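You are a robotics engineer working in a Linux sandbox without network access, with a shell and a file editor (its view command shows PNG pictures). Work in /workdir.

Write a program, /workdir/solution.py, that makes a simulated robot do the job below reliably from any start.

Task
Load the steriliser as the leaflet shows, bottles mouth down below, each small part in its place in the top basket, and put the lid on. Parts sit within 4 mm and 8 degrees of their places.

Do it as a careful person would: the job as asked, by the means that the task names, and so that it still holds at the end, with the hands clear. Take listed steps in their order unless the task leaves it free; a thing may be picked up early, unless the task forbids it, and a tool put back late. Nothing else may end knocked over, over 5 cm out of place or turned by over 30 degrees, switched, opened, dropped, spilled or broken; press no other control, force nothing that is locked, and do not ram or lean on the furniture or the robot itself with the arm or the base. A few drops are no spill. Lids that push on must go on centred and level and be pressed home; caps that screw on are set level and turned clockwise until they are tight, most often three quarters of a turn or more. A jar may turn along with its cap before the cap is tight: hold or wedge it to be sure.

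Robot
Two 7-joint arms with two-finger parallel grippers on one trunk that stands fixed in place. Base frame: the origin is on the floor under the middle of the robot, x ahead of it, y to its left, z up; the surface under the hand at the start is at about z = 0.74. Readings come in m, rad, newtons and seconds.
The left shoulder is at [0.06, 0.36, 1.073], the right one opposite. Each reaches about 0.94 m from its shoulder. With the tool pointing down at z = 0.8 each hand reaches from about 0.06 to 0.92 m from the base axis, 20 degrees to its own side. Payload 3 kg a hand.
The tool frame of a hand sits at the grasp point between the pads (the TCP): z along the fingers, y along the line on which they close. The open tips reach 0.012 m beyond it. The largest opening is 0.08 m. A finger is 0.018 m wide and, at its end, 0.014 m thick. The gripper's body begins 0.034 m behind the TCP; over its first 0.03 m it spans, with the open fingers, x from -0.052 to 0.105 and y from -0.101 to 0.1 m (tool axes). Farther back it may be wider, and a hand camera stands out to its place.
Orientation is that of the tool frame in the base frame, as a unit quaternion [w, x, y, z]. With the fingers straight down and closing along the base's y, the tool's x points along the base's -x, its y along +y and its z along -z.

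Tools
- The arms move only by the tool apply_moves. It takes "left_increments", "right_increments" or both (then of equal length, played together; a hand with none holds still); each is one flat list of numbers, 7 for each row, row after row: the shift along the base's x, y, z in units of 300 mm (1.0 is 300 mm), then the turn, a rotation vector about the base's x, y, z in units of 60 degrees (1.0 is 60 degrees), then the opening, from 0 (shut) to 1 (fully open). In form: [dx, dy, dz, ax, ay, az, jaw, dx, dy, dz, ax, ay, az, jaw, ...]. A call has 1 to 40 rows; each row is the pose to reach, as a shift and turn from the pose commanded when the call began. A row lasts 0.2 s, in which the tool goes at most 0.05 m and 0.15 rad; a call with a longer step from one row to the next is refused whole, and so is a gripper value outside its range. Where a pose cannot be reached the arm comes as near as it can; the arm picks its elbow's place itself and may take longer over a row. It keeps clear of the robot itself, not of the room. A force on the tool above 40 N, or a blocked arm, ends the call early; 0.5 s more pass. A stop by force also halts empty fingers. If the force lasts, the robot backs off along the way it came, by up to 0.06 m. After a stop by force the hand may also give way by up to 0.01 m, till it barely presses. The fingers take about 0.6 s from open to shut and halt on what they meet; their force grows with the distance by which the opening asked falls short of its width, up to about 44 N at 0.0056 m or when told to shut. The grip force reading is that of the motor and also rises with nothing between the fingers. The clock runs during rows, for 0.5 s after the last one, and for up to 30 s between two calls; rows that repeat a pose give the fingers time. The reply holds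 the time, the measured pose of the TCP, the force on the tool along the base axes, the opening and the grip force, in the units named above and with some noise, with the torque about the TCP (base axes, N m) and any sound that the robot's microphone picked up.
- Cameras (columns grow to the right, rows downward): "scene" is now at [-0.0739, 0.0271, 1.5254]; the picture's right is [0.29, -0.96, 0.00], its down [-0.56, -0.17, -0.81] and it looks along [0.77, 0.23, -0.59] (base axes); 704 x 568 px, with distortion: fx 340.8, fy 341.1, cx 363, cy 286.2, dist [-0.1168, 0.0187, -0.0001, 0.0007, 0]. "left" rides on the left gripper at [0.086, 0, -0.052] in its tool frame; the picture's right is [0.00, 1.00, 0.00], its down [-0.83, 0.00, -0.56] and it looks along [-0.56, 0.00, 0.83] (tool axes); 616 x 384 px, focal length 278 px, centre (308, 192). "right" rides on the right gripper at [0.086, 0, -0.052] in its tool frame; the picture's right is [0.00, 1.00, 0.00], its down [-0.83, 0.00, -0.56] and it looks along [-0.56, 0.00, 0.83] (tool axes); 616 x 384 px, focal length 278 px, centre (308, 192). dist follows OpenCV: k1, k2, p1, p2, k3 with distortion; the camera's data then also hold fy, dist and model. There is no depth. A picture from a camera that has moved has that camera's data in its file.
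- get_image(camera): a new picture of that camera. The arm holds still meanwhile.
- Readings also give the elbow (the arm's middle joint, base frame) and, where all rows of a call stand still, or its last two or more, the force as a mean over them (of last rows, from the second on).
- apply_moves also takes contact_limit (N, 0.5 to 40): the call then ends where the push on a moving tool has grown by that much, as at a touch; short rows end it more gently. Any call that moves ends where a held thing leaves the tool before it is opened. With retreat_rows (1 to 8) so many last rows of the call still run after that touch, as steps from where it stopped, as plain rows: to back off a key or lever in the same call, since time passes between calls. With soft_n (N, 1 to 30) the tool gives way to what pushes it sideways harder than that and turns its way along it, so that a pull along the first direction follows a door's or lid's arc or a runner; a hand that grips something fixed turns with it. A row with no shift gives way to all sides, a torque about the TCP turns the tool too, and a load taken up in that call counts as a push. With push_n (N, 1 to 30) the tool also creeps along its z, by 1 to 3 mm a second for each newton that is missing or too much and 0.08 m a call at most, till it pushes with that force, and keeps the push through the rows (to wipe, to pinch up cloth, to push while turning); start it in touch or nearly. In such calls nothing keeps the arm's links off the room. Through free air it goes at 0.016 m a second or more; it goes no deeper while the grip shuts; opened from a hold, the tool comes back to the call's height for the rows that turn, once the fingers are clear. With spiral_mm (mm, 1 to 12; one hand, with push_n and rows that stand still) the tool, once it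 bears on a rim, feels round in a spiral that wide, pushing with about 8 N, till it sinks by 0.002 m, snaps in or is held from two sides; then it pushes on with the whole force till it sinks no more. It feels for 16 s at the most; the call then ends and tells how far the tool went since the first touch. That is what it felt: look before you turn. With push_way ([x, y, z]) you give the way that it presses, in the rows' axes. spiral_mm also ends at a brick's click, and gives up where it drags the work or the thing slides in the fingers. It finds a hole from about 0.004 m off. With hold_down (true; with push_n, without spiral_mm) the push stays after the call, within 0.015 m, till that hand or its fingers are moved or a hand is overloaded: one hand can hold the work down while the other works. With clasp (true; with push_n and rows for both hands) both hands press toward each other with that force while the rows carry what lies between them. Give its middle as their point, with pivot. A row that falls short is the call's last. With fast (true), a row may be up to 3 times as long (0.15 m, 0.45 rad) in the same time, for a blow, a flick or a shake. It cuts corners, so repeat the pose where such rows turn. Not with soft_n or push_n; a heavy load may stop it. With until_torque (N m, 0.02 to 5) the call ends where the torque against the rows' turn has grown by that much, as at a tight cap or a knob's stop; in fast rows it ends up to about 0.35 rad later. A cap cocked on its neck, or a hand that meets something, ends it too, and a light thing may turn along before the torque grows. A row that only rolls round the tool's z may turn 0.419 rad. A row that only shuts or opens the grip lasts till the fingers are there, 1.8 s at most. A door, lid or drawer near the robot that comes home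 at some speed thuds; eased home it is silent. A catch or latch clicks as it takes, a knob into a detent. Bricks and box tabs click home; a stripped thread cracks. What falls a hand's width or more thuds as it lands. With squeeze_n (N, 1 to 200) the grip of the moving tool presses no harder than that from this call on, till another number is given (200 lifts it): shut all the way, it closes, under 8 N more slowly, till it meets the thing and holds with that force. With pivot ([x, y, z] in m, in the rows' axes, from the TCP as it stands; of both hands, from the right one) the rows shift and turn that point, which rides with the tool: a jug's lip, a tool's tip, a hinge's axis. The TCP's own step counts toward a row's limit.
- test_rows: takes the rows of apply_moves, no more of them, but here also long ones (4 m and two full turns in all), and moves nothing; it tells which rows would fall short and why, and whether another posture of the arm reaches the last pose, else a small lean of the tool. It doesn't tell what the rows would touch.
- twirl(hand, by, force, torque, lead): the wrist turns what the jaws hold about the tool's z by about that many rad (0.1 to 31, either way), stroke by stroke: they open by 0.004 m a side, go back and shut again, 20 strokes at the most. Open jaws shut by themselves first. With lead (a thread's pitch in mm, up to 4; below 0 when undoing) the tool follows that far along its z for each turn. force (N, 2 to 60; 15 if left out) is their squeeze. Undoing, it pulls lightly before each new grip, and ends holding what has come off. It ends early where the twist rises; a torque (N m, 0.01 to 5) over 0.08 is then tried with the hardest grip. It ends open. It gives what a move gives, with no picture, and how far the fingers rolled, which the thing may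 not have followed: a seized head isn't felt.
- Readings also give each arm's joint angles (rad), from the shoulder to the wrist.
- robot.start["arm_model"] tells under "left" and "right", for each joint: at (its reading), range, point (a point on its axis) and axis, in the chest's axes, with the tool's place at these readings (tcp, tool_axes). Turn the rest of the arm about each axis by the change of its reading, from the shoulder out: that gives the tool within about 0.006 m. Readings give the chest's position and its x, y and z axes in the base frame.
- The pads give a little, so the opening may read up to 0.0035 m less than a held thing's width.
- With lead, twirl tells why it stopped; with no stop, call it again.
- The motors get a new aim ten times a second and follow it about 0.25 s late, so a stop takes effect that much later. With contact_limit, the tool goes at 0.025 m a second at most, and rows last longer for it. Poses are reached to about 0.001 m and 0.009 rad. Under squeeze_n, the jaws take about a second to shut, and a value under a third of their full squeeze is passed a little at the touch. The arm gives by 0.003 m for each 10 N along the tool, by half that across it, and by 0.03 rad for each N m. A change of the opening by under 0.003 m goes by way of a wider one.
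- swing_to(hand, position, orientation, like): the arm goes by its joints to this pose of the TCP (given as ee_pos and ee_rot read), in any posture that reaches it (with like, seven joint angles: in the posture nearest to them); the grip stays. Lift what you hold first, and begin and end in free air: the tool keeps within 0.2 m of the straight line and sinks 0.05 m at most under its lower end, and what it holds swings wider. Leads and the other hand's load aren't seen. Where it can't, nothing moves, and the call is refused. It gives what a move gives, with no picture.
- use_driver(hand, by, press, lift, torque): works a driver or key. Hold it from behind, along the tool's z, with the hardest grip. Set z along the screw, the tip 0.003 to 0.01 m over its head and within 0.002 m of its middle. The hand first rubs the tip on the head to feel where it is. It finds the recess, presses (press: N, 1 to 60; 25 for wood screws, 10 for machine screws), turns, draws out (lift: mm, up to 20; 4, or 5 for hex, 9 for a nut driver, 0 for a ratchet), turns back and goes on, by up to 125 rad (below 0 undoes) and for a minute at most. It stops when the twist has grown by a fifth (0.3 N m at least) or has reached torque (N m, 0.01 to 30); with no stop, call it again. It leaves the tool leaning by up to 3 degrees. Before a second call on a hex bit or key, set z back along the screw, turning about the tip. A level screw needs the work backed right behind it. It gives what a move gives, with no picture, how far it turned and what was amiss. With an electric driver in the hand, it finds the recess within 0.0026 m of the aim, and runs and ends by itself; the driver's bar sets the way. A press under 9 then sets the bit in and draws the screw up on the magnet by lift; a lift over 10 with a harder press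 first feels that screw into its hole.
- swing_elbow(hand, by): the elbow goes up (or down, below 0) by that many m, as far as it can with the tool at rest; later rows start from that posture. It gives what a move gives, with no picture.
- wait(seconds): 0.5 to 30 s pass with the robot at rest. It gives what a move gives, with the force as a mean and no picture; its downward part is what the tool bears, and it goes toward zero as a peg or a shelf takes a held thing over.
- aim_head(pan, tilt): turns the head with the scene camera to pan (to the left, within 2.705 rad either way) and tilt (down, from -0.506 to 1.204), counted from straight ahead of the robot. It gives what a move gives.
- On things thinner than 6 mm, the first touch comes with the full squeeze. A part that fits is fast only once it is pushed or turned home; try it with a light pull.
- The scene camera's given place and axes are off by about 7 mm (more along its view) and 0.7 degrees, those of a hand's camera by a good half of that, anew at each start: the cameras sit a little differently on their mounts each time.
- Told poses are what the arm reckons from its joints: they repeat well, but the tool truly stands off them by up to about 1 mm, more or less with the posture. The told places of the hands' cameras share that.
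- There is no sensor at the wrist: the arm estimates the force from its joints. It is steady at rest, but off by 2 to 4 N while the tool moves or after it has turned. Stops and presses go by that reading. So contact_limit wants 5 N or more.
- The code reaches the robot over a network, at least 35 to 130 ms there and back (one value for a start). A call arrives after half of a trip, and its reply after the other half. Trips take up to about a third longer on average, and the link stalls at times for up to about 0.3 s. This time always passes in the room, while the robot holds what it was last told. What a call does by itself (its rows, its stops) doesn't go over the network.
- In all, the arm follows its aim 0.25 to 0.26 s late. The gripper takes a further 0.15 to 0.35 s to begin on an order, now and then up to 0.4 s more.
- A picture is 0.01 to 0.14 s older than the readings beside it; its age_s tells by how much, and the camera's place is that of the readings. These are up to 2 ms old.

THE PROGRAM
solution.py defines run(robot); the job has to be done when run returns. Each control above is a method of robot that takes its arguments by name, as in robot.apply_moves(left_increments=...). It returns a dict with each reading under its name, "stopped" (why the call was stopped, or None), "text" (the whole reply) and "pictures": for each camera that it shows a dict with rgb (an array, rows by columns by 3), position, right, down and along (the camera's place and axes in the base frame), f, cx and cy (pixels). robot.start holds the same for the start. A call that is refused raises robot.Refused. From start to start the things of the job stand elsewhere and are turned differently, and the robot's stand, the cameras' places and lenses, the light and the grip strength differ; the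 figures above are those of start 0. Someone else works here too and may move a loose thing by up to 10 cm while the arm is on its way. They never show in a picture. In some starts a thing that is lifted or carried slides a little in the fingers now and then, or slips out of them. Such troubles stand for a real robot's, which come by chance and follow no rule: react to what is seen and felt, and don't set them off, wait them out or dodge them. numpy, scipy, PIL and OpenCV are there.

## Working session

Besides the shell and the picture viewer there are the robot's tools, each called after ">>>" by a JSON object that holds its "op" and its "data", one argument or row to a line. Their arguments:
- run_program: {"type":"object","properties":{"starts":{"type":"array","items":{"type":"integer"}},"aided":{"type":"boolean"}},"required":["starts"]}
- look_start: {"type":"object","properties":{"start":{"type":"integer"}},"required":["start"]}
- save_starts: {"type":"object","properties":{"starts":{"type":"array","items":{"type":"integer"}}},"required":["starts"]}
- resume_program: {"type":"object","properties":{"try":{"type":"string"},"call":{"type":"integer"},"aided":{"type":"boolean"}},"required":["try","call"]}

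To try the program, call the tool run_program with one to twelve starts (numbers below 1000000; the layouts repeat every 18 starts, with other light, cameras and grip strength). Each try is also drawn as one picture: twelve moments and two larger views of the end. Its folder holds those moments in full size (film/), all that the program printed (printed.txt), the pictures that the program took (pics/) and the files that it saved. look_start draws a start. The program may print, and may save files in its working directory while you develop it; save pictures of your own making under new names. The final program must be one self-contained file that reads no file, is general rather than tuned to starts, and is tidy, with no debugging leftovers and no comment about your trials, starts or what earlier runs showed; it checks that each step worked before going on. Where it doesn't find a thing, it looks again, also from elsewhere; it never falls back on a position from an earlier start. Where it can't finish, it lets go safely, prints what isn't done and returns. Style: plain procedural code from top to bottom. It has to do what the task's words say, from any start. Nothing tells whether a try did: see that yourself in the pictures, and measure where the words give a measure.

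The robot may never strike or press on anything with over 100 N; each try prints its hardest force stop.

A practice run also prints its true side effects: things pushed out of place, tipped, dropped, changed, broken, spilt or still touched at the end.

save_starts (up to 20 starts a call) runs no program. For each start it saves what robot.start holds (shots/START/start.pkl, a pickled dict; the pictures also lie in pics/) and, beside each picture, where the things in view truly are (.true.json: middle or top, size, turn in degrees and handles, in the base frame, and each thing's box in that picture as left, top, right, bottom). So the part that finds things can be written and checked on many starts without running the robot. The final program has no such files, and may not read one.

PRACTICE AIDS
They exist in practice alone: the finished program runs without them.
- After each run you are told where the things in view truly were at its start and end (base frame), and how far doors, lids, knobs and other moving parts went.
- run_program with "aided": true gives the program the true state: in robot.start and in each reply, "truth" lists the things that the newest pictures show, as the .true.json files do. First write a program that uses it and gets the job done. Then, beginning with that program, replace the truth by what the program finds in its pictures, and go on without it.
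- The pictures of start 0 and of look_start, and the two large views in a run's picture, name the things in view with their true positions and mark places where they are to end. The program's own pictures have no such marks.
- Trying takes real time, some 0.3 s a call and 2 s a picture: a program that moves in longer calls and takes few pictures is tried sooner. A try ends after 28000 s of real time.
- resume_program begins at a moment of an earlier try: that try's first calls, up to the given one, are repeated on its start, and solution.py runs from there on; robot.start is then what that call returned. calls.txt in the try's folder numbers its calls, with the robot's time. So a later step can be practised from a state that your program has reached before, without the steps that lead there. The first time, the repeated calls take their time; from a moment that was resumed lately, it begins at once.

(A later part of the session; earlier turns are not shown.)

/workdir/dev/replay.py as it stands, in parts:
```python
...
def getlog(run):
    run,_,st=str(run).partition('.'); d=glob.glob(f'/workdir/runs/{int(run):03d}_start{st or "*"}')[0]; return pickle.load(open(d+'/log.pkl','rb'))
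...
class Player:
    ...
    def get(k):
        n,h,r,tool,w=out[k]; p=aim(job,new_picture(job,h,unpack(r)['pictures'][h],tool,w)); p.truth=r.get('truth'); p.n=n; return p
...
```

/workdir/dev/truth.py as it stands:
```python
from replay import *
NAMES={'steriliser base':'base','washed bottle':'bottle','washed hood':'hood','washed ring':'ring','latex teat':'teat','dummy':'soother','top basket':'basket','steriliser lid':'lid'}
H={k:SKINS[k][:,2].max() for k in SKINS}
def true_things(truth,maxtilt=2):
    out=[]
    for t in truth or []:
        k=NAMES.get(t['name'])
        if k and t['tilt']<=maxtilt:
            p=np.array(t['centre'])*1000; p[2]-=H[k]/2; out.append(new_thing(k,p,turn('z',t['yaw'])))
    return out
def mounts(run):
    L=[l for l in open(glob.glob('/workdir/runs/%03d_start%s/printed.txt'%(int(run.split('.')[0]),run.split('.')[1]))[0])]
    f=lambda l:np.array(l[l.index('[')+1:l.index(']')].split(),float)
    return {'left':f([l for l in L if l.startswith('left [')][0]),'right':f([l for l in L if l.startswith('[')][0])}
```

>>> {"op": "run_program", "data": {
  "starts": [110,112,113,114,118,119],
  "aided": true
}}

```text
start 110: the program ran to its end; ended at 758 s after 310 calls; force stops 0; side effects: none; picture: runs/018_start110/film.png
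truly, at the start (base frame, m): steriliser base middle [0.68, 0.123, 0.818], turned -107.0 degrees; washed bottle middle [0.857, -0.157, 0.794], turned -90.0 degrees; washed hood middle [0.793, -0.158, 0.765], turned -90.0 degrees; washed ring middle [0.729, -0.158, 0.754], turned -90.0 degrees; latex teat middle [0.665, -0.158, 0.763], turned -90.0 degrees; washed bottle middle [0.857, -0.229, 0.794], turned -90.0 degrees; washed hood middle [0.793, -0.23, 0.765], turned -90.0 degrees; washed ring middle [0.729, -0.23, 0.754], turned -90.0 degrees; latex teat middle [0.665, -0.23, 0.763], turned -90.0 degrees; washed bottle middle [0.858, -0.301, 0.794], turned -90.0 degrees; washed hood middle [0.794, -0.302, 0.765], turned -90.0 degrees; washed ring middle [0.73, -0.302, 0.754], turned -90.0 degrees; latex teat middle [0.666, -0.302, 0.763], turned -90.0 degrees; washed bottle middle [0.858, -0.373, 0.794], turned -90.0 degrees; washed hood middle [0.794, -0.374, 0.765], turned -90.0 degrees; washed ring middle [0.73, -0.374, 0.754], turned -90.0 degrees
truly, at the end (base frame, m): steriliser base middle [0.68, 0.123, 0.818], turned -107.0 degrees; washed hood middle [0.658, 0.238, 0.915], turned -27.0 degrees; washed ring middle [0.666, 0.074, 0.904], turned -87.0 degrees; latex teat middle [0.612, 0.089, 0.913], turned -87.0 degrees; washed bottle middle [0.697, 0.042, 0.836], turned -87.0 degrees; washed hood middle [0.703, 0.007, 0.915], turned -77.0 degrees; washed ring middle [0.628, 0.139, 0.904], turned -87.0 degrees; latex teat middle [0.72, 0.056, 0.913], turned -87.0 degrees; washed hood middle [0.596, 0.039, 0.915], turned -67.0 degrees; washed ring middle [0.734, 0.106, 0.904], turned -96.0 degrees; latex teat middle [0.641, 0.188, 0.913], turned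 -86.0 degrees; washed hood middle [0.764, 0.205, 0.915], turned -141.0 degrees; washed ring middle [0.696, 0.173, 0.904], turned -77.0 degrees; latex teat middle [0.75, 0.155, 0.913], turned 23.0 degrees; dummy middle [0.71, 0.222, 0.916], turned -162.0 degrees; dummy middle [0.65, 0.023, 0.916], turned -107.0 degrees

start 112: the program ran to its end; ended at 859 s after 344 calls; force stops 0; side effects: none; picture: runs/018_start112/film.png
truly, at the start (base frame, m): steriliser base middle [0.634, 0.019, 0.818], turned -107.0 degrees; washed bottle middle [0.828, -0.212, 0.794], turned -90.0 degrees; washed hood middle [0.764, -0.212, 0.765], turned -90.0 degrees; washed ring middle [0.7, -0.212, 0.754], turned -90.0 degrees; latex teat middle [0.636, -0.212, 0.763], turned -90.0 degrees; washed bottle middle [0.828, -0.284, 0.794], turned -90.0 degrees; washed hood middle [0.764, -0.284, 0.765], turned -90.0 degrees; washed ring middle [0.7, -0.284, 0.754], turned -90.0 degrees; latex teat middle [0.636, -0.284, 0.763], turned -90.0 degrees; washed bottle middle [0.828, -0.356, 0.794], turned -90.0 degrees; washed hood middle [0.764, -0.356, 0.765], turned -90.0 degrees; washed ring middle [0.7, -0.356, 0.754], turned -90.0 degrees; latex teat middle [0.636, -0.356, 0.763], turned -90.0 degrees; washed bottle middle [0.828, -0.428, 0.794], turned -90.0 degrees; washed hood middle [0.764, -0.428, 0.765], turned -90.0 degrees; washed ring middle [0.7, -0.428, 0.754], turned -90.0 degrees
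truly, at the end (base frame, m): steriliser base middle [0.633, 0.018, 0.818], turned -107.0 degrees; washed bottle middle [0.574, -0.039, 0.836], turned -97.0 degrees; washed hood middle [0.549, -0.065, 0.915], turned -87.0 degrees; washed ring middle [0.579, 0.036, 0.904], turned -76.0 degrees; latex teat middle [0.672, -0.047, 0.913], turned -87.0 degrees; washed bottle middle [0.651, -0.062, 0.836], turned -107.0 degrees; washed hood middle [0.656, -0.097, 0.915], turned -97.0 degrees; washed ring middle [0.618, -0.031, 0.904], turned 170.0 degrees; latex teat middle [0.702, 0.052, 0.913], turned -86.0 degrees; washed hood middle [0.609, 0.134, 0.915], turned -87.0 degrees; washed ring middle [0.648, 0.069, 0.904], turned -88.0 degrees; latex teat middle [0.564, -0.015, 0.913], turned 167.0 degrees; washed hood middle [0.716, 0.102, 0.915], turned -97.0 degrees; washed ring middle [0.686, 0.004, 0.904], turned -87.0 degrees; latex teat middle [0.594, 0.085, 0.913], turned -87.0 degrees; dummy middle [0.663, 0.119, 0.916], turned -106.0 degrees

start 113: the program ran to its end; ended at 824 s after 327 calls; force stops 0; side effects: none; picture: runs/018_start113/film.png
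truly, at the start (base frame, m): steriliser base middle [0.661, 0.076, 0.818], turned -99.0 degrees; washed bottle middle [0.858, -0.162, 0.794], turned -91.0 degrees; washed hood middle [0.794, -0.161, 0.765], turned -91.0 degrees; washed ring middle [0.73, -0.159, 0.754], turned -91.0 degrees; latex teat middle [0.666, -0.158, 0.763], turned -91.0 degrees; washed bottle middle [0.857, -0.234, 0.794], turned -91.0 degrees; washed hood middle [0.793, -0.233, 0.765], turned -91.0 degrees; washed ring middle [0.729, -0.231, 0.754], turned -91.0 degrees; latex teat middle [0.665, -0.23, 0.763], turned -91.0 degrees; washed bottle middle [0.855, -0.306, 0.794], turned -91.0 degrees; washed hood middle [0.791, -0.304, 0.765], turned -91.0 degrees; washed ring middle [0.727, -0.303, 0.754], turned -91.0 degrees; latex teat middle [0.663, -0.302, 0.763], turned -91.0 degrees; washed bottle middle [0.854, -0.378, 0.794], turned -91.0 degrees; washed hood middle [0.79, -0.376, 0.765], turned -91.0 degrees; washed ring middle [0.726, -0.375, 0.754], turned -91.0 degrees
truly, at the end (base frame, m): steriliser base middle [0.661, 0.076, 0.818], turned -99.0 degrees; washed bottle middle [0.61, 0.011, 0.836], turned -110.0 degrees; washed hood middle [0.623, 0.187, 0.915], turned -59.0 degrees; washed ring middle [0.652, 0.024, 0.904], turned -89.0 degrees; latex teat middle [0.614, 0.136, 0.913], turned -88.0 degrees; washed bottle middle [0.689, -0.002, 0.836], turned -99.0 degrees; washed hood middle [0.733, 0.169, 0.915], turned -19.0 degrees; washed ring middle [0.669, 0.127, 0.904], turned -88.0 degrees; latex teat middle [0.724, 0.117, 0.913], turned -18.0 degrees; washed hood middle [0.59, -0.018, 0.915], turned -89.0 degrees; washed ring middle [0.717, 0.066, 0.904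], turned -89.0 degrees; latex teat middle [0.597, 0.032, 0.913], turned -142.0 degrees; washed hood middle [0.7, -0.035, 0.915], turned -89.0 degrees; washed ring middle [0.605, 0.084, 0.904], turned 1.0 degrees; latex teat middle [0.708, 0.015, 0.913], turned -100.0 degrees; dummy middle [0.646, -0.028, 0.916], turned 36.0 degrees

start 114: the program ran to its end; ended at 419 s after 171 calls; force stops 0; side effects: none; picture: runs/018_start114/film.png
truly, at the start (base frame, m): steriliser base middle [0.656, 0.088, 0.818], turned -85.0 degrees; washed bottle middle [0.864, -0.162, 0.794], turned -90.0 degrees; washed hood middle [0.8, -0.162, 0.765], turned -90.0 degrees; washed ring middle [0.736, -0.162, 0.754], turned -90.0 degrees; latex teat middle [0.672, -0.162, 0.763], turned -90.0 degrees; washed bottle middle [0.864, -0.234, 0.794], turned -90.0 degrees; washed hood middle [0.8, -0.234, 0.765], turned -90.0 degrees; washed ring middle [0.736, -0.234, 0.754], turned -90.0 degrees; latex teat middle [0.672, -0.234, 0.763], turned -90.0 degrees; washed bottle middle [0.864, -0.306, 0.794], turned -90.0 degrees; washed hood middle [0.8, -0.306, 0.765], turned -90.0 degrees; washed ring middle [0.736, -0.306, 0.754], turned -90.0 degrees; latex teat middle [0.672, -0.306, 0.763], turned -90.0 degrees; washed bottle middle [0.864, -0.378, 0.794], turned -90.0 degrees; washed hood middle [0.8, -0.378, 0.765], turned -90.0 degrees; washed ring middle [0.736, -0.378, 0.754], turned -90.0 degrees
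truly, at the end (base frame, m): steriliser base middle [0.656, 0.088, 0.818], turned -85.0 degrees; washed bottle middle [0.623, 0.013, 0.836], turned -95.0 degrees; washed hood middle [0.8, -0.162, 0.765], turned -90.0 degrees; washed ring middle [0.652, 0.14, 0.904], turned -76.0 degrees; latex teat middle [0.672, -0.162, 0.763], turned -90.0 degrees; washed bottle middle [0.703, 0.02, 0.836], turned -125.0 degrees; washed hood middle [0.8, -0.234, 0.765], turned -90.0 degrees; washed ring middle [0.684, 0.066, 0.904], turned 0.0 degrees; latex teat middle [0.672, -0.234, 0.763], turned -90.0 degrees; washed hood middle [0.8, -0.306, 0.765], turned -90.0 degrees; washed ring middle [0.715, 0.094, 0.904], turned -74.0 degrees; latex teat middle [0.672, -0.306, 0.763], turned -90.0 degrees; washed hood middle [0.8, -0.378, 0.765], turned -90.0 degrees; washed ring middle [0.662, 0.029, 0.911], turned -145.0 degrees; latex teat middle [0.672, -0.378, 0.763], turned -90.0 degrees; dummy middle [0.608, -0.162, 0.766], turned -90.0 degrees

start 118: the program ran to its end; ended at 1162 s after 392 calls; force stops 0; side effects: none; picture: runs/018_start118/film.png
truly, at the start (base frame, m): steriliser base middle [0.654, 0.097, 0.818], turned -100.0 degrees; washed bottle middle [0.862, -0.159, 0.794], turned -89.0 degrees; washed hood middle [0.798, -0.161, 0.765], turned -89.0 degrees; washed ring middle [0.734, -0.162, 0.754], turned -89.0 degrees; latex teat middle [0.67, -0.163, 0.763], turned -89.0 degrees; washed bottle middle [0.863, -0.231, 0.794], turned -89.0 degrees; washed hood middle [0.799, -0.233, 0.765], turned -89.0 degrees; washed ring middle [0.735, -0.234, 0.754], turned -89.0 degrees; latex teat middle [0.671, -0.235, 0.763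], turned -89.0 degrees; washed bottle middle [0.864, -0.303, 0.794], turned -89.0 degrees; washed hood middle [0.8, -0.305, 0.765], turned -89.0 degrees; washed ring middle [0.736, -0.306, 0.754], turned -89.0 degrees; latex teat middle [0.672, -0.307, 0.763], turned -89.0 degrees; washed bottle middle [0.866, -0.375, 0.794], turned -89.0 degrees; washed hood middle [0.802, -0.377, 0.765], turned -89.0 degrees; washed ring middle [0.738, -0.378, 0.754], turned -89.0 degrees
truly, at the end (base frame, m): steriliser base middle [0.654, 0.097, 0.818], turned -100.0 degrees; washed bottle middle [0.602, 0.033, 0.836], turned -90.0 degrees; washed hood middle [0.727, 0.189, 0.915], turned -20.0 degrees; washed ring middle [0.646, 0.045, 0.904], turned -90.0 degrees; latex teat middle [0.608, 0.157, 0.913], turned -91.0 degrees; washed bottle middle [0.681, 0.018, 0.836], turned -140.0 degrees; washed hood middle [0.617, 0.208, 0.915], turned -60.0 degrees; washed ring middle [0.71, 0.087, 0.904], turned -90.0 degrees; latex teat middle [0.719, 0.136, 0.913], turned 0.0 degrees; washed hood middle [0.58, 0.002, 0.915], turned -121.0 degrees; washed ring middle [0.663, 0.147, 0.904], turned -80.0 degrees; latex teat middle [0.7, 0.035, 0.913], turned -91.0 degrees; washed hood middle [0.691, -0.017, 0.915], turned -90.0 degrees; washed ring middle [0.6, 0.106, 0.904], turned -119.0 degrees; latex teat middle [0.59, 0.055, 0.913], turned -101.0 degrees; dummy middle [0.636, -0.007, 0.916], turned -100.0 degrees

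start 119: the program ran to its end; ended at 904 s after 361 calls; force stops 0; side effects: none; picture: runs/018_start119/film.png
truly, at the start (base frame, m): steriliser base middle [0.663, 0.123, 0.818], turned -107.0 degrees; washed bottle middle [0.858, -0.162, 0.794], turned -90.0 degrees; washed hood middle [0.794, -0.161, 0.765], turned -90.0 degrees; washed ring middle [0.73, -0.161, 0.754], turned -90.0 degrees; latex teat middle [0.666, -0.161, 0.763], turned -90.0 degrees; washed bottle middle [0.858, -0.234, 0.794], turned -90.0 degrees; washed hood middle [0.794, -0.233, 0.765], turned -90.0 degrees; washed ring middle [0.73, -0.233, 0.754], turned -90.0 degrees; latex teat middle [0.666, -0.233, 0.763], turned -90.0 degrees; washed bottle middle [0.858, -0.306, 0.794], turned -90.0 degrees; washed hood middle [0.794, -0.305, 0.765], turned -90.0 degrees; washed ring middle [0.73, -0.305, 0.754], turned -90.0 degrees; latex teat middle [0.666, -0.305, 0.763], turned -90.0 degrees; washed bottle middle [0.857, -0.378, 0.794], turned -90.0 degrees; washed hood middle [0.793, -0.377, 0.765], turned -90.0 degrees; washed ring middle [0.729, -0.377, 0.754], turned -90.0 degrees
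truly, at the end (base frame, m): steriliser base middle [0.662, 0.122, 0.818], turned -107.0 degrees; washed bottle middle [0.602, 0.065, 0.836], turned -97.0 degrees; washed hood middle [0.745, 0.205, 0.915], turned -17.0 degrees; washed ring middle [0.606, 0.139, 0.904], turned -77.0 degrees; latex teat middle [0.729, 0.155, 0.913], turned 4.0 degrees; washed bottle middle [0.678, 0.041, 0.836], turned -100.0 degrees; washed hood middle [0.638, 0.238, 0.915], turned -27.0 degrees; washed ring middle [0.646, 0.075, 0.904], turned -172.0 degrees; latex teat middle [0.623, 0.188, 0.913], turned 74.0 degrees; washed hood middle [0.577, 0.039, 0.915], turned -88.0 degrees; washed ring middle [0.675, 0.172, 0.904], turned -67.0 degrees; latex teat middle [0.698, 0.055, 0.913], turned -17.0 degrees; washed bottle middle [0.722, 0.179, 0.836], turned -87.0 degrees; washed hood middle [0.684, 0.006, 0.915], turned -97.0 degrees; washed ring middle [0.712, 0.106, 0.904], turned -37.0 degrees; latex teat middle [0.592, 0.089, 0.913], turned -108.0 degrees
```

```bash
cd /workdir/dev && python3 odd.py 18 114,118 | cut -c1-150 | head -120; python3 odd.py 18 110,112,113,119 | grep "==\|TRUE\|DROP\|Stopped\|Looking\|calls" | cut -c1-260
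```

```text
== 018_start114
ring right [ 736. -234.  744.] lean 0 [-52.   0.] cost 11 tip 2.5+0 yaw 50 tilt -5 w 42 cpu 0.4
DROP ring [671.  55. 962.]
   let go [ 19.1 -84.2  67.7] drop 0 yaw 76 tilt -5
Looking again: a ring slipped out of the fingers
   track3 ring 0.04 UNSEEN [0. 0. 0.] [0. 0. 0.]
FIND ring found 0.70 [683.   65.8 914.6] lean 179 head -110 cpu 3
ring right [ 735. -378.  744.] lean 0 [52.  0.] cost 14 tip 2.5+1 yaw 60 tilt 0 w 42 cpu 0.5
   in hand ring 0.49 UNSEEN [0. 0. 0.] [0. 0. 0.]
Looking again: a ring cannot be seated as it is held
   in hand ring 0.57 [-1.6  0.   1.3] [ 0.3 -2.   0. ]
   let go [-174.1 -324.7 -146.9] drop 1 yaw 66 tilt 2
   track3 ring 0.84 [-1.9 -0.4 -6.2] [ 0.4 -1.3  0. ]
ring right [ 486. -288.  740.] lean 0 [52.  0.] cost 52 tip 2.5+0 yaw 120 tilt -20 w 42 cpu 0.5
   in hand ring 0.69 [-13.   -0.1   4.7] [ -0.  -15.9   0. ]
Stopped, as no hand can get hold of a ring. Not in place: ring, teat, teat, teat, teat, soother, soother, hood, hood, hood, hood, lid
calls 171 time [418.7] cpu 45
  TRUE bo 0.3/0/0 0.9/0/0 0.6/0/0 0.9/0/0 | ba ? | ri 0.6/1/0 !7.3/8/19 ? !3.4/1/0 | te ? ? ? ? | so ? ? | ho ? ? ? ? | li ?
== 018_start118
bottle right [ 865. -303.  744.] lean 0 [-72. -40.] cost 23 tip 75+0 yaw 40 tilt -15 w 48 cpu 0.3
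   track1 bottle 0.56 [-0.2 -0.2  1. ] [-0. -0.  0.]
bottle right [ 862. -159.  744.] lean 0 [ 72. -40.] cost 29 tip 75+0 yaw 20 tilt -15 w 48 cpu 0.2
   track1 bottle 0.46 UNSEEN [0. 0. 0.] [0. 0. 0.]
   track1 bottle 0.53 [0.  0.1 0.9] [ 0. -0. -0.]
ring right [ 735. -234.  744.] lean 0 [ 0. 56.] cost 26 tip 2.5+0 yaw 20 tilt -10 w 42 cpu 0.4
DROP ring [709.  87. 957.]
   let go [ 0.2  0.  62.3] drop 0 yaw 18 tilt -10
Looking again: a ring slipped out of the fingers
   track3 ring 0.08 UNSEEN [0. 0. 0.] [0. 0. 0.]
FIND ring found 0.86 [709.8  86.3 893.5] lean 1 head -90 cpu 3
hood right [ 801. -305.  744.] lean 0 [104. -56.] cost 40 tip 10+4 yaw 140 tilt 0 w 41 cpu 0.3
DROP hood [ 668. -120.  904.]
  #241 554.9 heard: thud
Looking again: a hood slipped out of the fingers
   track3 hood 0.08 UNSEEN [0. 0. 0.] [0. 0. 0.]
FIND hood found 0.85 [644.  -97.6 766.8] lean 108 head 20 cpu 2
hood right [644. -98. 767.] lean 108 [104. -56.] cost 438 tip 0+-4 yaw 80 tilt -20 w 42 cpu 0.4
Looking again: a hood cannot be seated as it is held
   let go at [ 488. -283.  762.   90.  -35.]
hood right [ 488. -291.  760.] lean 91 [104. -56.] cost 83 tip 10+-4 yaw 90 tilt 50 w 41 cpu 0.6
  #278 650.3 swing_to
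lid left [928. 517. 740.] lean 0 [0. 0.] cost 109 tip 42+0 yaw -140 tilt 45 w 34 cpu 0.2
   track3 ring 0.04 UNSEEN [0. 0. 0.] [0. 0. 0.]
FIND ring lost 0.26 [709.4  86.1 893.7] lean 0 head -90 cpu 16
   track3 ring 0.05 UNSEEN [0. 0. 0.] [0. 0. 0.]
FIND ring lost 0.35 [709.4  86.1 893.7] lean 0 head -90 cpu 16
   track3 ring 0.08 UNSEEN [0. 0. 0.] [0. 0. 0.]
FIND ring lost 0.57 [709.4  86.1 893.7] lean 0 head -90 cpu 17
FIND ring lost 0.43 [709.4  86.1 893.7] lean 0 head -90 cpu 18
FIND ring lost 0.38 [709.4  86.1 893.7] lean 0 head -90 cpu 17
FIND ring lost 0.41 [709.4  86.1 893.7] lean 0 head -90 cpu 16
FIND ring lost 0.44 [709.4  86.1 893.7] lean 0 head -90 cpu 17
FIND ring lost 0.41 [709.4  86.1 893.7] lean 0 head -90 cpu 16
FIND ring lost 0.31 [709.4  86.1 893.7] lean 0 head -90 cpu 10
FIND ring lost 0.26 [709.4  86.1 893.7] lean 0 head -90 cpu 16
FIND ring lost 0.29 [709.4  86.1 893.7] lean 0 head -90 cpu 16
FIND ring lost 0.33 [709.4  86.1 893.7] lean 0 head -90 cpu 15
FIND ring lost 0.40 [709.4  86.1 893.7] lean 0 head -90 cpu 15
Stopped, as a ring is nowhere to be seen. Not in place: ring
calls 392 time [1161.5] cpu 272
  TRUE bo 0.2/0/0 1.1/0/0 0.1/0/0 1.2/0/0 | ba ? | ri 1.2/1/0 1.3/1/0 1.4/1/0 0.9/1/0 | te 0.9/1/0 2.6/1/0 ? 1.1/1/0 | so ? ? | ho 1.1/0/0 0.7/0/0 2.4
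== 018_start110
DROP teat [ 666. -153.  791.]
Looking again: a teat slipped out of the fingers
DROP soother [ 612. -121.  856.]
Looking again: a soother slipped out of the fingers
Looking again: a soother cannot be seated as it is held
calls 310 time [757.6] cpu 82
  TRUE bo 0.6/0/0 0.7/0/0 0.9/0/0 0.5/0/0 | ba ? | ri 0.8/1/0 1.4/1/0 1.6/1/0 0.8/1/0 | te 1.3/1/0 ? 1.0/1/0 1.9/1/0 | so ? ? | ho 1.4/0/0 1.1/0/0 0.9/0/0 0.2/0/0 | li ?
== 018_start112
DROP ring [ 691. -102.  945.]
Looking again: a ring slipped out of the fingers
Looking again: a ring cannot be seated as it is held
Looking again: a ring slipped out of the fingers
Looking again: a ring cannot be seated as it is held
Looking again: the hand did not get to a ring
DROP teat [ 660. -208.  908.]
Looking again: a teat slipped out of the fingers
Looking again: a teat cannot be seated as it is held
calls 344 time [858.6] cpu 87
  TRUE bo 0.5/0/0 1.1/0/0 0.3/0/0 1.0/0/0 | ba ? | ri 1.3/1/0 0.8/1/0 1.7/1/0 2.4/1/0 | te ? 0.7/1/0 0.4/1/0 1.3/1/0 | so ? ? | ho 0.9/0/0 1.3/0/0 0.1/0/0 0.8/0/0 | li ?
== 018_start113
Looking again: a teat is no longer where it was
DROP teat [675. -79. 941.]
Looking again: a teat slipped out of the fingers
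DROP soother [ 606. -145.  852.]
Looking again: a soother slipped out of the fingers
Looking again: a soother cannot be seated as it is held
Looking again: the hand did not get to a soother
calls 327 time [824.5] cpu 81
  TRUE bo 0.4/0/0 0.3/0/0 0.3/0/0 0.7/0/0 | ba ? | ri 0.4/1/0 1.1/1/0 1.0/1/0 1.4/1/0 | te 0.2/1/0 1.7/1/0 1.5/1/0 ? | so ? ? | ho 1.1/0/0 1.0/0/0 0.6/0/0 0.5/0/0 | li ?
== 018_start119
DROP ring [719.  12. 946.]
Looking again: a ring slipped out of the fingers
Looking again: a ring cannot be seated as it is held
Looking again: a ring cannot be seated as it is held
Looking again: a ring cannot be seated as it is held
DROP teat [638.  51. 954.]
Looking again: a teat slipped out of the fingers
calls 361 time [904.2] cpu 97
  TRUE bo 0.5/0/0 0.7/0/0 0.7/0/0 1.3/0/0 | ba ? | ri 2.2/1/0 2.8/1/0 2.5/1/0 !3.6/1/0 | te 0.7/1/0 1.8/1/0 ? 2.5/1/0 | so ? ? | ho 0.9/0/0 1.0/0/0 1.0/0/0 1.2/0/0 | li ?
```

```bash
cd /workdir/dev && python3 t19.py 18.114 ring 0 2>&1 | head -3 | cut -c1-1500; cat t24.py
```

```text
[(0, 'track', 93), (1, 'track', 97), (2, 'track', 101), (3, 'track', 103), (4, 'track', 115), (5, 'track', 115), (6, 'find_p', 115), (7, 'track', 122), (8, 'track', 126), (9, 'track', 130), (10, 'track', 132), (11, 'track', 136), (12, 'track', 141), (13, 'track', 143), (14, 'track', 148), (15, 'track', 155), (16, 'track', 159), (17, 'track', 164), (18, 'track', 166), (19, 'track', 170)]
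0 ring [ 735.2 -306.4  744.6] yaw -90.01 tilt 0.1 0.83
"""crop of before/after fits: t24.py RUN kind idx,idx"""
from t19 import *
run=sys.argv[1]; I=[i for i in tracks(run) if i['kind'] in sys.argv[2].split(',')]; rows=[]
print([(k,i['fn'][:6],i['ns'][0],i['before'][i['i']][3]) for k,i in enumerate(I)])
for k in sys.argv[3].split(','):
    ims=[]
    job,t,P=scene(run,I[int(k)],'before'); c=project(P[0],middle(t)).astype(int); R=70
    def crop(im,k): 
        im=np.pad(im,((R*k,R*k),(R*k,R*k),(0,0))); return im[c[1]*k:(c[1]+2*R)*k,c[0]*k:(c[0]+2*R)*k][::-1,::-1]
    ims.append(crop(cv2.resize(np.clip(P[0].smooth*1.3,0,255).astype(np.uint8),None,fx=3,fy=3,interpolation=cv2.INTER_CUBIC),3))
    for when in ('before','after'):
        job,t,P=scene(run,I[int(k)],when); print(k,when,show(t),'%.2f'%evidence(job,t,P),len(visible_edges(job,t,P[0])))
        ims.append(crop(draw(job,P[0],[t],k=3),3))
    rows.append(np.hstack(ims))
cv2.imwrite('/tmp/a.png',np.vstack(rows)[...,::-1])
```

```bash
cd /workdir/dev && python3 t24.py 18.114 ring 12,13,17 2>&1 | tail -6
```

```text
12 before ring [661.3  36.3 956.4] yaw -84.51 tilt 0.3 0.28 136
12 after ring [661.3  36.3 956.4] yaw -84.51 tilt 0.3 0.28 136
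13 before ring [ 484.7 -289.2  781.4] yaw -119.82 tilt 3.5 0.44 137
13 after ring [ 486.  -288.4  779.9] yaw -119.86 tilt 1.5 0.57 141
17 before ring [661.9  36.7 956.8] yaw 165.33 tilt 0.2 0.19 121
17 after ring [671.7  46.4 956.7] yaw 164.43 tilt 15.9 0.69 149
```

View /tmp/a.png

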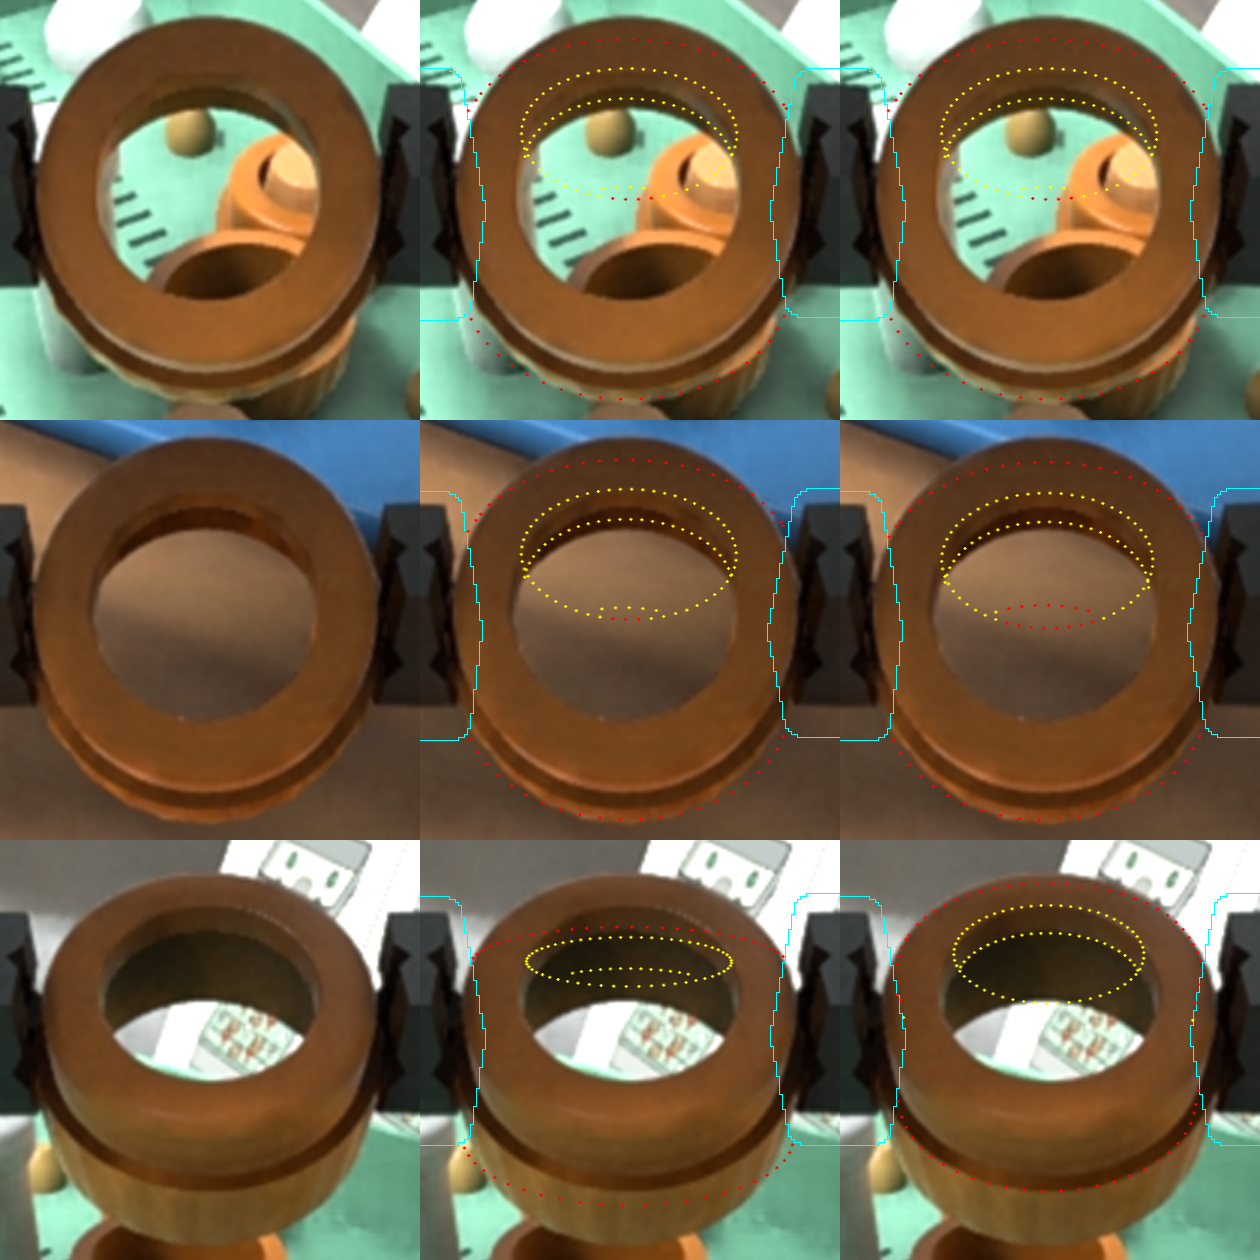

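```bash
cd /workdir/dev && cat t5.py; python3 t5.py 18.114 133 171 right 2>&1 | cut -c1-220
```

```text
from replay import *
st,log=getlog(sys.argv[1]); h=sys.argv[4] if len(sys.argv)>4 else 'right'
for n in range(int(sys.argv[2])-1,int(sys.argv[3])):
    name,kw,r=log[n]
    if h+'_ee_pos' in r:
        print(n+1,name,{k:(v if not k.endswith('increments') else (len(v)//7,round(v[-1]*80,1))) for k,v in kw.items()},r['time_s'],np.round(np.array(r[h+'_ee_pos'])*1000,1),'w',round(r[h+'_grip_width']*1000,1),'g',r[h+'_grip_force'],'F',r[h+'_wrist_force'],'T',r[h+'_wrist_torque'],r['stopped'])
    else: print(n+1,name,kw)
133 apply_moves {'right_increments': (4, 50.0), 'contact_limit': 8} 338.3 [ 735.7 -378.2  759.4] w 49.4 g 0.1 F [1.5, 0.9, 0.1] T [-0.14, 0.25, 0.02] None
134 apply_moves {'right_increments': (2, 0.0), 'squeeze_n': 18} 339.8 [ 735.7 -378.2  759.3] w 41.4 g 17.5 F [1.6, 0.8, 0.1] T [-0.13, 0.25, 0.01] None
135 apply_moves {'right_increments': (17, 0.0)} 343.9 [661.6  37.2 970.5] w 41.4 g 17.8 F [-0.2, -0.5, 1.0] T [-0.14, 0.03, 0.0] None
136 get_image {'camera': 'right'}
137 apply_moves {'right_increments': (5, 0.0), 'contact_limit': 7} 347.6 [662.7  37.1 919. ] w 41.4 g 17.6 F [1.6, 1.4, -0.5] T [-0.04, 0.22, -0.02] stopped in row 4 (right hand): the force on the tool changed by as much
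138 apply_moves {'right_increments': (2, 0.0)} 348.6 [662.6  37.1 919. ] w 41.4 g 17.3 F [1.3, 1.3, -0.9] T [-0.01, 0.19, -0.01] None
139 apply_moves {'right_increments': (4, 0.0)} 349.9 [661.6  37.2 970.3] w 41.4 g 17.3 F [0.4, 0.7, -1.3] T [-0.01, 0.13, -0.17] None
140 apply_moves {'right_increments': (4, 0.0)} 351.4 [661.6  37.2 970.2] w 41.4 g 17.5 F [0.3, 0.8, -1.4] T [-0.02, 0.12, -0.18] None
141 get_image {'camera': 'right'}
142 apply_moves {'right_increments': (15, 0.0)} 355.6 [ 486.3 -288.3  795.1] w 41.4 g 17.3 F [0.1, -1.0, -1.9] T [0.25, 0.05, 0.14] None
143 get_image {'camera': 'right'}
144 apply_moves {'right_increments': (4, 0.0), 'contact_limit': 7} 358.1 [ 487.9 -287.6  761.4] w 41.4 g 18.1 F [-0.6, 1.6, 0.6] T [-0.19, -0.06, 0.07] stopped in row 3 (right hand): the force on the tool changed by as m
145 apply_moves {'right_increments': (2, 65.4)} 359.4 [ 488.  -287.6  761.3] w 65.4 g 0.1 F [-0.9, 1.4, 1.1] T [-0.21, -0.08, 0.07] None
146 apply_moves {'right_increments': (4, 65.4)} 360.8 [ 487.7 -287.6  794.3] w 65.4 g 0.1 F [-0.2, 1.3, -0.6] T [-0.18, 0.0, 0.0] None
147 apply_moves {'right_increments': (27, 80.0)} 367.1 [ 606.  -308.9  985.7] w 80.0 g 0.0 F [4.2, 4.2, 1.3] T [-0.73, 0.37, -0.37] None
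148 get_image {'camera': 'right'}
149 apply_moves {'right_increments': (22, 80.0)} 372.4 [ 427.4 -391.9  985.5] w 80.0 g 0.0 F [1.9, 0.9, 0.7] T [-0.1, 0.16, -0.07] None
150 get_image {'camera': 'right'}
151 apply_moves {'right_increments': (22, 80.0)} 377.6 [ 410.2 -195.6  985.4] w 80.0 g 0.1 F [-1.4, -2.0, -0.7] T [0.44, -0.12, 0.29] None
152 get_image {'camera': 'right'}
153 apply_moves {'right_increments': (28, 50.0)} 385.6 [ 478.8 -279.9  814.8] w 50.3 g 0.1 F [0.2, 4.3, 2.7] T [-0.62, -0.16, -0.19] None
154 apply_moves {'right_increments': (5, 50.0)} 387.1 [ 487.1 -289.8  788.4] w 50.3 g 0.1 F [-0.8, 3.3, 2.0] T [-0.52, -0.26, -0.26] None
155 get_image {'camera': 'right'}
156 apply_moves {'right_increments': (4, 50.0), 'contact_limit': 8} 389.7 [ 486.9 -290.   757. ] w 50.3 g 0.0 F [1.2, -2.0, 1.0] T [0.1, 0.06, -0.03] None
157 apply_moves {'right_increments': (2, 0.0), 'squeeze_n': 18} 391.2 [ 486.9 -290.   757. ] w 41.4 g 17.4 F [1.0, -2.2, 0.8] T [0.12, 0.04, -0.01] None
158 apply_moves {'right_increments': (16, 0.0)} 395.1 [660.5  35.4 973.5] w 41.4 g 17.3 F [0.0, -3.6, -1.1] T [0.32, 0.04, 0.25] None
159 get_image {'camera': 'right'}
160 apply_moves {'right_increments': (5, 0.0), 'contact_limit': 7} 398.9 [660.2  35.4 920.9] w 41.4 g 17.2 F [0.1, 1.7, 2.2] T [-0.14, 0.05, 0.07] stopped in row 5 (right hand): the force on the tool changed by as much a
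161 apply_moves {'right_increments': (2, 0.0)} 399.8 [660.3  35.4 920.9] w 41.4 g 17.6 F [0.3, 2.0, 2.5] T [-0.14, 0.06, 0.08] None
162 apply_moves {'right_increments': (4, 0.0)} 401.2 [660.6  35.6 972.8] w 41.4 g 17.5 F [0.1, 2.1, 1.1] T [-0.3, 0.13, 0.02] None
163 apply_moves {'right_increments': (4, 0.0)} 402.6 [660.7  35.6 972.8] w 41.4 g 16.9 F [0.1, 2.2, 1.1] T [-0.31, 0.13, 0.02] None
164 get_image {'camera': 'right'}
165 apply_moves {'right_increments': (12, 0.0)} 406.2 [662.6  25.8 976.4] w 41.4 g 17.4 F [2.4, 2.8, 0.4] T [-0.27, 0.26, -0.03] None
166 get_image {'camera': 'right'}
167 apply_moves {'right_increments': (5, 0.0), 'contact_limit': 7} 410.4 [662.2  28.9 917. ] w 41.4 g 17.7 F [0.2, 1.0, 0.4] T [-0.04, -0.17, -0.01] stopped in row 5 (right hand): the force on the tool changed by as much
168 apply_moves {'right_increments': (2, 50.4)} 412.1 [662.2  28.9 917. ] w 50.4 g 0.1 F [0.3, 0.0, -0.3] T [0.0, -0.19, -0.04] None
169 apply_moves {'right_increments': (3, 50.4)} 413.3 [661.8  29.  945.5] w 50.4 g 0.1 F [-0.7, -0.4, 0.1] T [0.09, -0.2, 0.02] None
170 get_image {'camera': 'right'}
171 apply_moves {'right_increments': (18, 80.0)} 418.7 [ 499.1 -400.7 1069.9] w 80.0 g 0.0 F [-1.8, -2.2, -2.0] T [0.44, -0.13, 0.27] None
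```

```bash
cd /workdir/dev && python3 odd.py 18 112,113,119 | cut -c1-170 | head -100
```

```text
== 018_start112
ring right [ 700. -284.  744.] lean 0 [ 0. 56.] cost 12 tip 2.5+0 yaw 20 tilt 0 w 42 cpu 0.4
DROP ring [ 691. -102.  945.]
   let go [   4.4 -105.3   50.2] drop 0 yaw 13 tilt 0
Looking again: a ring slipped out of the fingers
   track3 ring 0.04 UNSEEN [0. 0. 0.] [0. 0. 0.]
FIND ring found 0.74 [695.5 -95.6 916.6] lean 89 head -106 cpu 3
ring right [695. -96. 917.] lean 89 [ 0. 56.] cost 693 tip 1+7 yaw 100 tilt -30 w 32 cpu 0.1
Looking again: a ring cannot be seated as it is held
  #122 322.3 stopped in row 3 (right hand): the held thing left the tool; the commanded pose is now the measured one
   let go at [684. -94. 955. 100. -30.]
Looking again: a ring slipped out of the fingers
   track3 ring 0.14 UNSEEN [0. 0. 0.] [0. 0. 0.]
FIND ring found 0.72 [694.5 -86.  915. ] lean 90 head -98 cpu 3
ring right [695. -86. 915.] lean 90 [ 0. 56.] cost 231 tip 1+7 yaw -20 tilt -30 w 45 cpu 0.1
Looking again: a ring cannot be seated as it is held
   let go at [ 455. -348.  761.  -60.   50.]
   track3 ring 0.80 [-2.5  0.5 -3.4] [8.3 6.  0.1]
ring right [ 700. -428.  744.] lean 0 [ 0. 56.] cost 18 tip 2.5+3 yaw -50 tilt -5 w 42 cpu 0.4
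Looking again: the hand did not get to a ring
teat right [ 636. -356.  744.] lean 0 [-52.  56.] cost 15 tip 4.5+0 yaw 40 tilt 0 w 23 cpu 1.3
DROP teat [ 660. -208.  908.]
  #190 488.6 heard: thud
   let go [ -41.2 -260.1   13.3] drop 0 yaw 33 tilt -0
Looking again: a teat slipped out of the fingers
   track3 teat 0.19 UNSEEN [0. 0. 0.] [0. 0. 0.]
FIND teat found 0.73 [ 683.8 -196.   759.5] lean 107 head -93 cpu 2
teat right [ 684. -196.  759.] lean 107 [-52.  56.] cost 338 tip 4.5+7 yaw 170 tilt -20 w 36 cpu 0.4
Looking again: a teat cannot be seated as it is held
   in hand teat 0.31 UNSEEN [0. 0. 0.] [0. 0. 0.]
   let go at [ 451. -339.  767.   90.   45.]
   track3 teat 0.23 UNSEEN [0. 0. 0.] [0. 0. 0.]
FIND teat found 0.19 [ 452.2 -336.5  739.9] lean 0 head -169 cpu 15
teat right [ 636. -428.  744.] lean 0 [-52. -56.] cost 14 tip 4.5+0 yaw 110 tilt 0 w 23 cpu 1.2
  #228 611.0 swing_to
calls 344 time [858.6] cpu 87
  TRUE bo 0.5/0/0 1.1/0/0 0.3/0/0 1.0/0/0 | ba ? | ri 1.3/1/0 0.8/1/0 1.7/1/0 2.4/1/0 | te ? 0.7/1/0 0.4/1/0 1.3/1/0 | so ? ? | ho 0.9/0/0 1.3/0/0 0.1/0/0 0.8/0/0 | li ?
== 018_start113
bottle right [ 858. -162.  744.] lean 0 [ 72. -40.] cost 25 tip 75+0 yaw 10 tilt -15 w 48 cpu 0.2
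   track1 bottle 0.50 [-0.5 -0.2  0.6] [-0.1 -0.1  0. ]
teat right [ 663. -302.  744.] lean 0 [52. 56.] cost 29 tip 4.5+0 yaw 30 tilt 0 w 23 cpu 1.1
   track1 teat 0.00 UNSEEN [0. 0. 0.] [0. 0. 0.]
Looking again: a teat is no longer where it was
   track3 teat 0.00 UNSEEN [0. 0. 0.] [0. 0. 0.]
FIND teat found 0.69 [ 595.4 -303.6  744.3] lean 0 head -91 cpu 2
teat right [ 595. -304.  744.] lean 0 [52. 56.] cost 25 tip 4.5+0 yaw 10 tilt 0 w 23 cpu 1.1
DROP teat [675. -79. 941.]
  #156 392.1 heard: thud
   let go [-34.4 -95.1  46.5] drop 8 yaw 32 tilt 1
Looking again: a teat slipped out of the fingers
   track3 teat 0.08 UNSEEN [0. 0. 0.] [0. 0. 0.]
FIND teat found 0.16 [663.9 -84.6 739.2] lean 0 head -76 cpu 14
soother right [ 600. -229.  745.] lean 0 [-104.    0.] cost 40 tip 31.5+0 yaw 20 tilt 20 w 17 cpu 0.4
  #198 507.8 swing_to
soother right [ 602. -157.  745.] lean 0 [104.   0.] cost 5 tip 31.5+0 yaw 110 tilt 0 w 17 cpu 0.3
DROP soother [ 606. -145.  852.]
   let go [ -39.3 -116.9  -44.1] drop 0 yaw 102 tilt -0
Looking again: a soother slipped out of the fingers
   track3 soother 0.07 UNSEEN [0. 0. 0.] [0. 0. 0.]
FIND soother found 0.80 [ 704.5 -200.3  777.2] lean 131 head 164 cpu 4
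soother right [ 705. -200.  777.] lean 131 [104.   0.] cost 271 tip 19+-2 yaw 140 tilt -10 w 36 cpu 0.5
Looking again: a soother cannot be seated as it is held
   let go at [ 477. -315.  759.   90.   50.]
   track3 soother 0.56 [ 0.4  1.7 -4.5] [-6.5  0.   0.2]
soother right [ 477. -288.  743.] lean 63 [104.   0.] cost 45 tip 19+-4 yaw 90 tilt -20 w 36 cpu 0.6
Looking again: the hand did not get to a soother
   track3 soother 0.57 [ 0.  -0.6 -0.5] [-3.4 -0.5 -0.9]
soother right [ 477. -288.  742.] lean 60 [104.   0.] cost 55 tip 19+-4 yaw -90 tilt 40 w 36 cpu 0.6
hood right [ 790. -235.  744.] lean 0 [-104.   56.] cost 79 tip 10+4 yaw 130 tilt 30 w 41 cpu 0.5
  #261 669.9 swing_to
calls 327 time [824.5] cpu 81
  TRUE bo 0.4/0/0 0.3/0/0 0.3/0/0 0.7/0/0 | ba ? | ri 0.4/1/0 1.1/1/0 1.0/1/0 1.4/1/0 | te 0.2/1/0 1.7/1/0 1.5/1/0 ? | so ? ? | ho 1.1/0/0 1.0/0/0 0.6/0/0 0.5/0/0 | li ?
== 018_start119
bottle right [ 857. -305.  744.] lean 0 [-72. -40.] cost 31 tip 75+0 yaw 40 tilt -15 w 48 cpu 0.3
   track1 bottle 0.55 [0.6 0.1 0.9] [ 0. -0.  0.]
bottle right [ 858. -161.  744.] lean 0 [ 72. -40.] cost 25 tip 75+0 yaw 20 tilt -15 w 48 cpu 0.3
   track1 bottle 0.54 [0.5 0.5 0.8] [0.1 0.  0. ]
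ring right [ 730. -233.  744.] lean 0 [ 0. 56.] cost 35 tip 2.5+0 yaw 20 tilt -10 w 42 cpu 0.4
DROP ring [719.  12. 946.]
   let go [  3.5 -95.1  51.4] drop 0 yaw 14 tilt -10
Looking again: a ring slipped out of the fingers
   track3 ring 0.06 UNSEEN [0. 0. 0.] [0. 0. 0.]
FIND ring found 0.75 [704.6  33.7 921.2] lean 145 head -103 cpu 3
ring right [705.  34. 921.] lean 145 [ 0. 56.] cost 323 tip 1+7 yaw 0 tilt -20 w 43 cpu 0.1
Looking again: a ring cannot be seated as it is held
   let go at [ 480. -289.  771.  120.   50.]
   track3 ring 0.10 UNSEEN [0. 0. 0.] [0. 0. 0.]
FIND ring found 0.76 [ 502.7 -338.8  761.1] lean 179 head 27 cpu 3
ring right [ 503. -339.  761.] lean 179 [ 0. 56.] cost 377 tip 1+5 yaw -70 tilt 50 w 42 cpu 0.2
Looking again: a ring cannot be seated as it is held
   let go at [ 480. -286.  766.   90.  -35.]
  #150 393.1 swing_to
ring right [ 479. -290.  761.] lean 90 [ 0. 56.] cost 115 tip 1+5 yaw 90 tilt 45 w 42 cpu 0.2
Looking again: a ring cannot be seated as it is held
   let go at [ 480. -295.  761.   90.  -35.]
  #169 443.3 swing_to
   track3 ring 0.83 [-0.2  3.8 -3.5] [ 9.9 -0.   0. ]
teat right [ 665. -232.  744.] lean 0 [-52. -56.] cost 34 tip 4.5+0 yaw 180 tilt 5 w 23 cpu 1.2
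DROP teat [638.  51. 954.]
   let go [  13.8 -136.8   59.4] drop 4 yaw 204 tilt 5
```

```bash
cd /workdir/dev && cat > t37.py <<'E'
from replay import *
st,log=getlog(sys.argv[1])
for n,(name,kw,r) in enumerate(log):
    if int(sys.argv[2])<=n+1<=int(sys.argv[3]):
        if 'right_ee_pos' in r: print(n+1,name,r['time_s'],np.round(np.array(r['right_ee_pos'])*1000),np.round(r['right_joint angles'],1),r['stopped'],len(kw.get('right_increments',[]))//7,[l for l in r['text'].split('\n') if 'short' in l or 'reach' in l])
        else: print(n+1,name)
E
grep -n -B6 -A3 "did not get" ../runs/018_start112/printed.txt | cut -c1-120; python3 t37.py 18.112 146 162
```

```text
84-   in hand ring 0.82 [-0.7 -0.   0.1] [-0.6  0.2 -1.1]
85-   let go at [ 455. -348.  761.  -60.   50.]
86-   track3 ring 0.80 [-2.5  0.5 -3.4] [8.3 6.  0.1]
87-   track3 soother 0.78 [-0.5  0.3  0.8] [-0.  0. -0.]
88-LOOK [ 452. -342.  743.] cpu 1 ba 1.5/0.9/0.1 bo 0.5/0.4/0.4 bo 0.4/0.4/0.2 bo 0.5/-0.4/0.2 bo 0.3/-0.3/0.5 ri 0.7/0.
89-ring right [ 700. -428.  744.] lean 0 [ 0. 56.] cost 18 tip 2.5+3 yaw -50 tilt -5 w 42 cpu 0.4
90:Looking again: the hand did not get to a ring
91-   track3 mat 0.90 [-0.6  1.   0. ] [0.  0.  0.1]
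92-   track3 ring 0.86 [ 0.3 -0.4 -0.2] [-0.  0. -0.]
93-   track3 teat 0.73 [ 0.2 -0.4 -0.5] [-0.  -0.1  0. ]
146 get_image
147 apply_moves 394.6 [ 686. -390.  982.] [-0.7  0.4  0.7  1.9 -0.5  1.  -1.6] None 28 []
148 apply_moves 397.7 [ 818. -449.  981.] [-0.6  0.9  0.8  1.2 -0.7  1.2 -2.8] None 12 []
149 get_image
150 apply_moves 402.9 [ 640. -533.  982.] [-0.8  0.3  0.6  1.9 -0.3  1.  -1.1] None 22 []
151 get_image
152 apply_moves 408.2 [ 624. -336.  982.] [-0.5  0.2  0.5  2.1 -0.   1.   0.9] None 22 []
153 get_image
154 apply_moves 417.0 [ 691. -416.  830.] [-0.7  0.7  0.7  1.9 -0.8  0.8 -1.5] None 29 []
155 apply_moves 418.6 [ 700. -427.  791.] [-0.7  0.8  0.7  1.8 -0.9  0.7 -1.8] None 5 []
156 get_image
157 apply_moves 421.3 [ 700. -428.  760.] [-0.7  0.9  0.6  1.8 -0.9  0.7 -1.8] None 4 []
158 apply_moves 423.1 [ 700. -428.  760.] [-0.7  0.9  0.6  1.8 -0.9  0.7 -1.8] None 2 []
159 apply_moves 427.2 [687.   3. 971.] [-0.1  0.8  0.9  1.4 -0.7  1.2 -1.4] None 16 []
160 get_image
161 apply_moves 431.1 [686.   4. 911.] [-0.   0.9  0.8  1.4 -0.8  1.1 -1.4] None 5 []
162 apply_moves 432.5 [686.   4. 911.] [-0.   0.9  0.8  1.4 -0.8  1.1 -1.4] None 2 []
```

```bash
cd /workdir/dev && python3 t37.py 18.112 136 147; grep -n -B3 -A1 "did not get" ../runs/018_start113/printed.txt | cut -c1-120
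```

```text
136 get_image
137 apply_moves 363.9 [ 456. -348.  760.] [-0.3  0.6  0.1  2.3  0.6  1.1  0.3] None 4 []
138 apply_moves 365.4 [ 455. -348.  760.] [-0.3  0.6  0.1  2.3  0.6  1.1  0.3] None 2 []
139 apply_moves 366.8 [ 456. -348.  794.] [-0.3  0.5  0.1  2.3  0.6  1.1  0.3] None 4 []
140 apply_moves 373.5 [ 531. -357.  918.] [-0.1  0.1  0.2  2.4 -0.6  0.8 -1.1] None 28 []
141 apply_moves 377.1 [ 570. -363.  981.] [-0.1 -0.   0.1  2.4 -0.   0.7 -3. ] None 15 []
142 get_image
143 apply_moves 382.4 [ 392. -446.  982.] [-0.4 -0.5  0.2  2.8  0.   0.9 -1.3] None 22 []
144 get_image
145 apply_moves 387.6 [ 375. -250.  981.] [-0.5 -0.7  0.8  2.8  0.7  1.1  0.7] None 22 []
146 get_image
147 apply_moves 394.6 [ 686. -390.  982.] [-0.7  0.4  0.7  1.9 -0.5  1.  -1.6] None 28 []
146-   track3 soother 0.56 [ 0.4  1.7 -4.5] [-6.5  0.   0.2]
147-LOOK [ 476. -289.  747.] cpu 1 ba 0.9/1.3/0.2 bo 0.9/-0.9/0.8 bo 0.3/-0.2/0.4 bo 0.2/-0.3/0.5 bo 0.4/0.1/0.6 ri 0.6/
148-soother right [ 477. -288.  743.] lean 63 [104.   0.] cost 45 tip 19+-4 yaw 90 tilt -20 w 36 cpu 0.6
149:Looking again: the hand did not get to a soother
150-   track3 soother 0.57 [ 0.  -0.6 -0.5] [-3.4 -0.5 -0.9]
```

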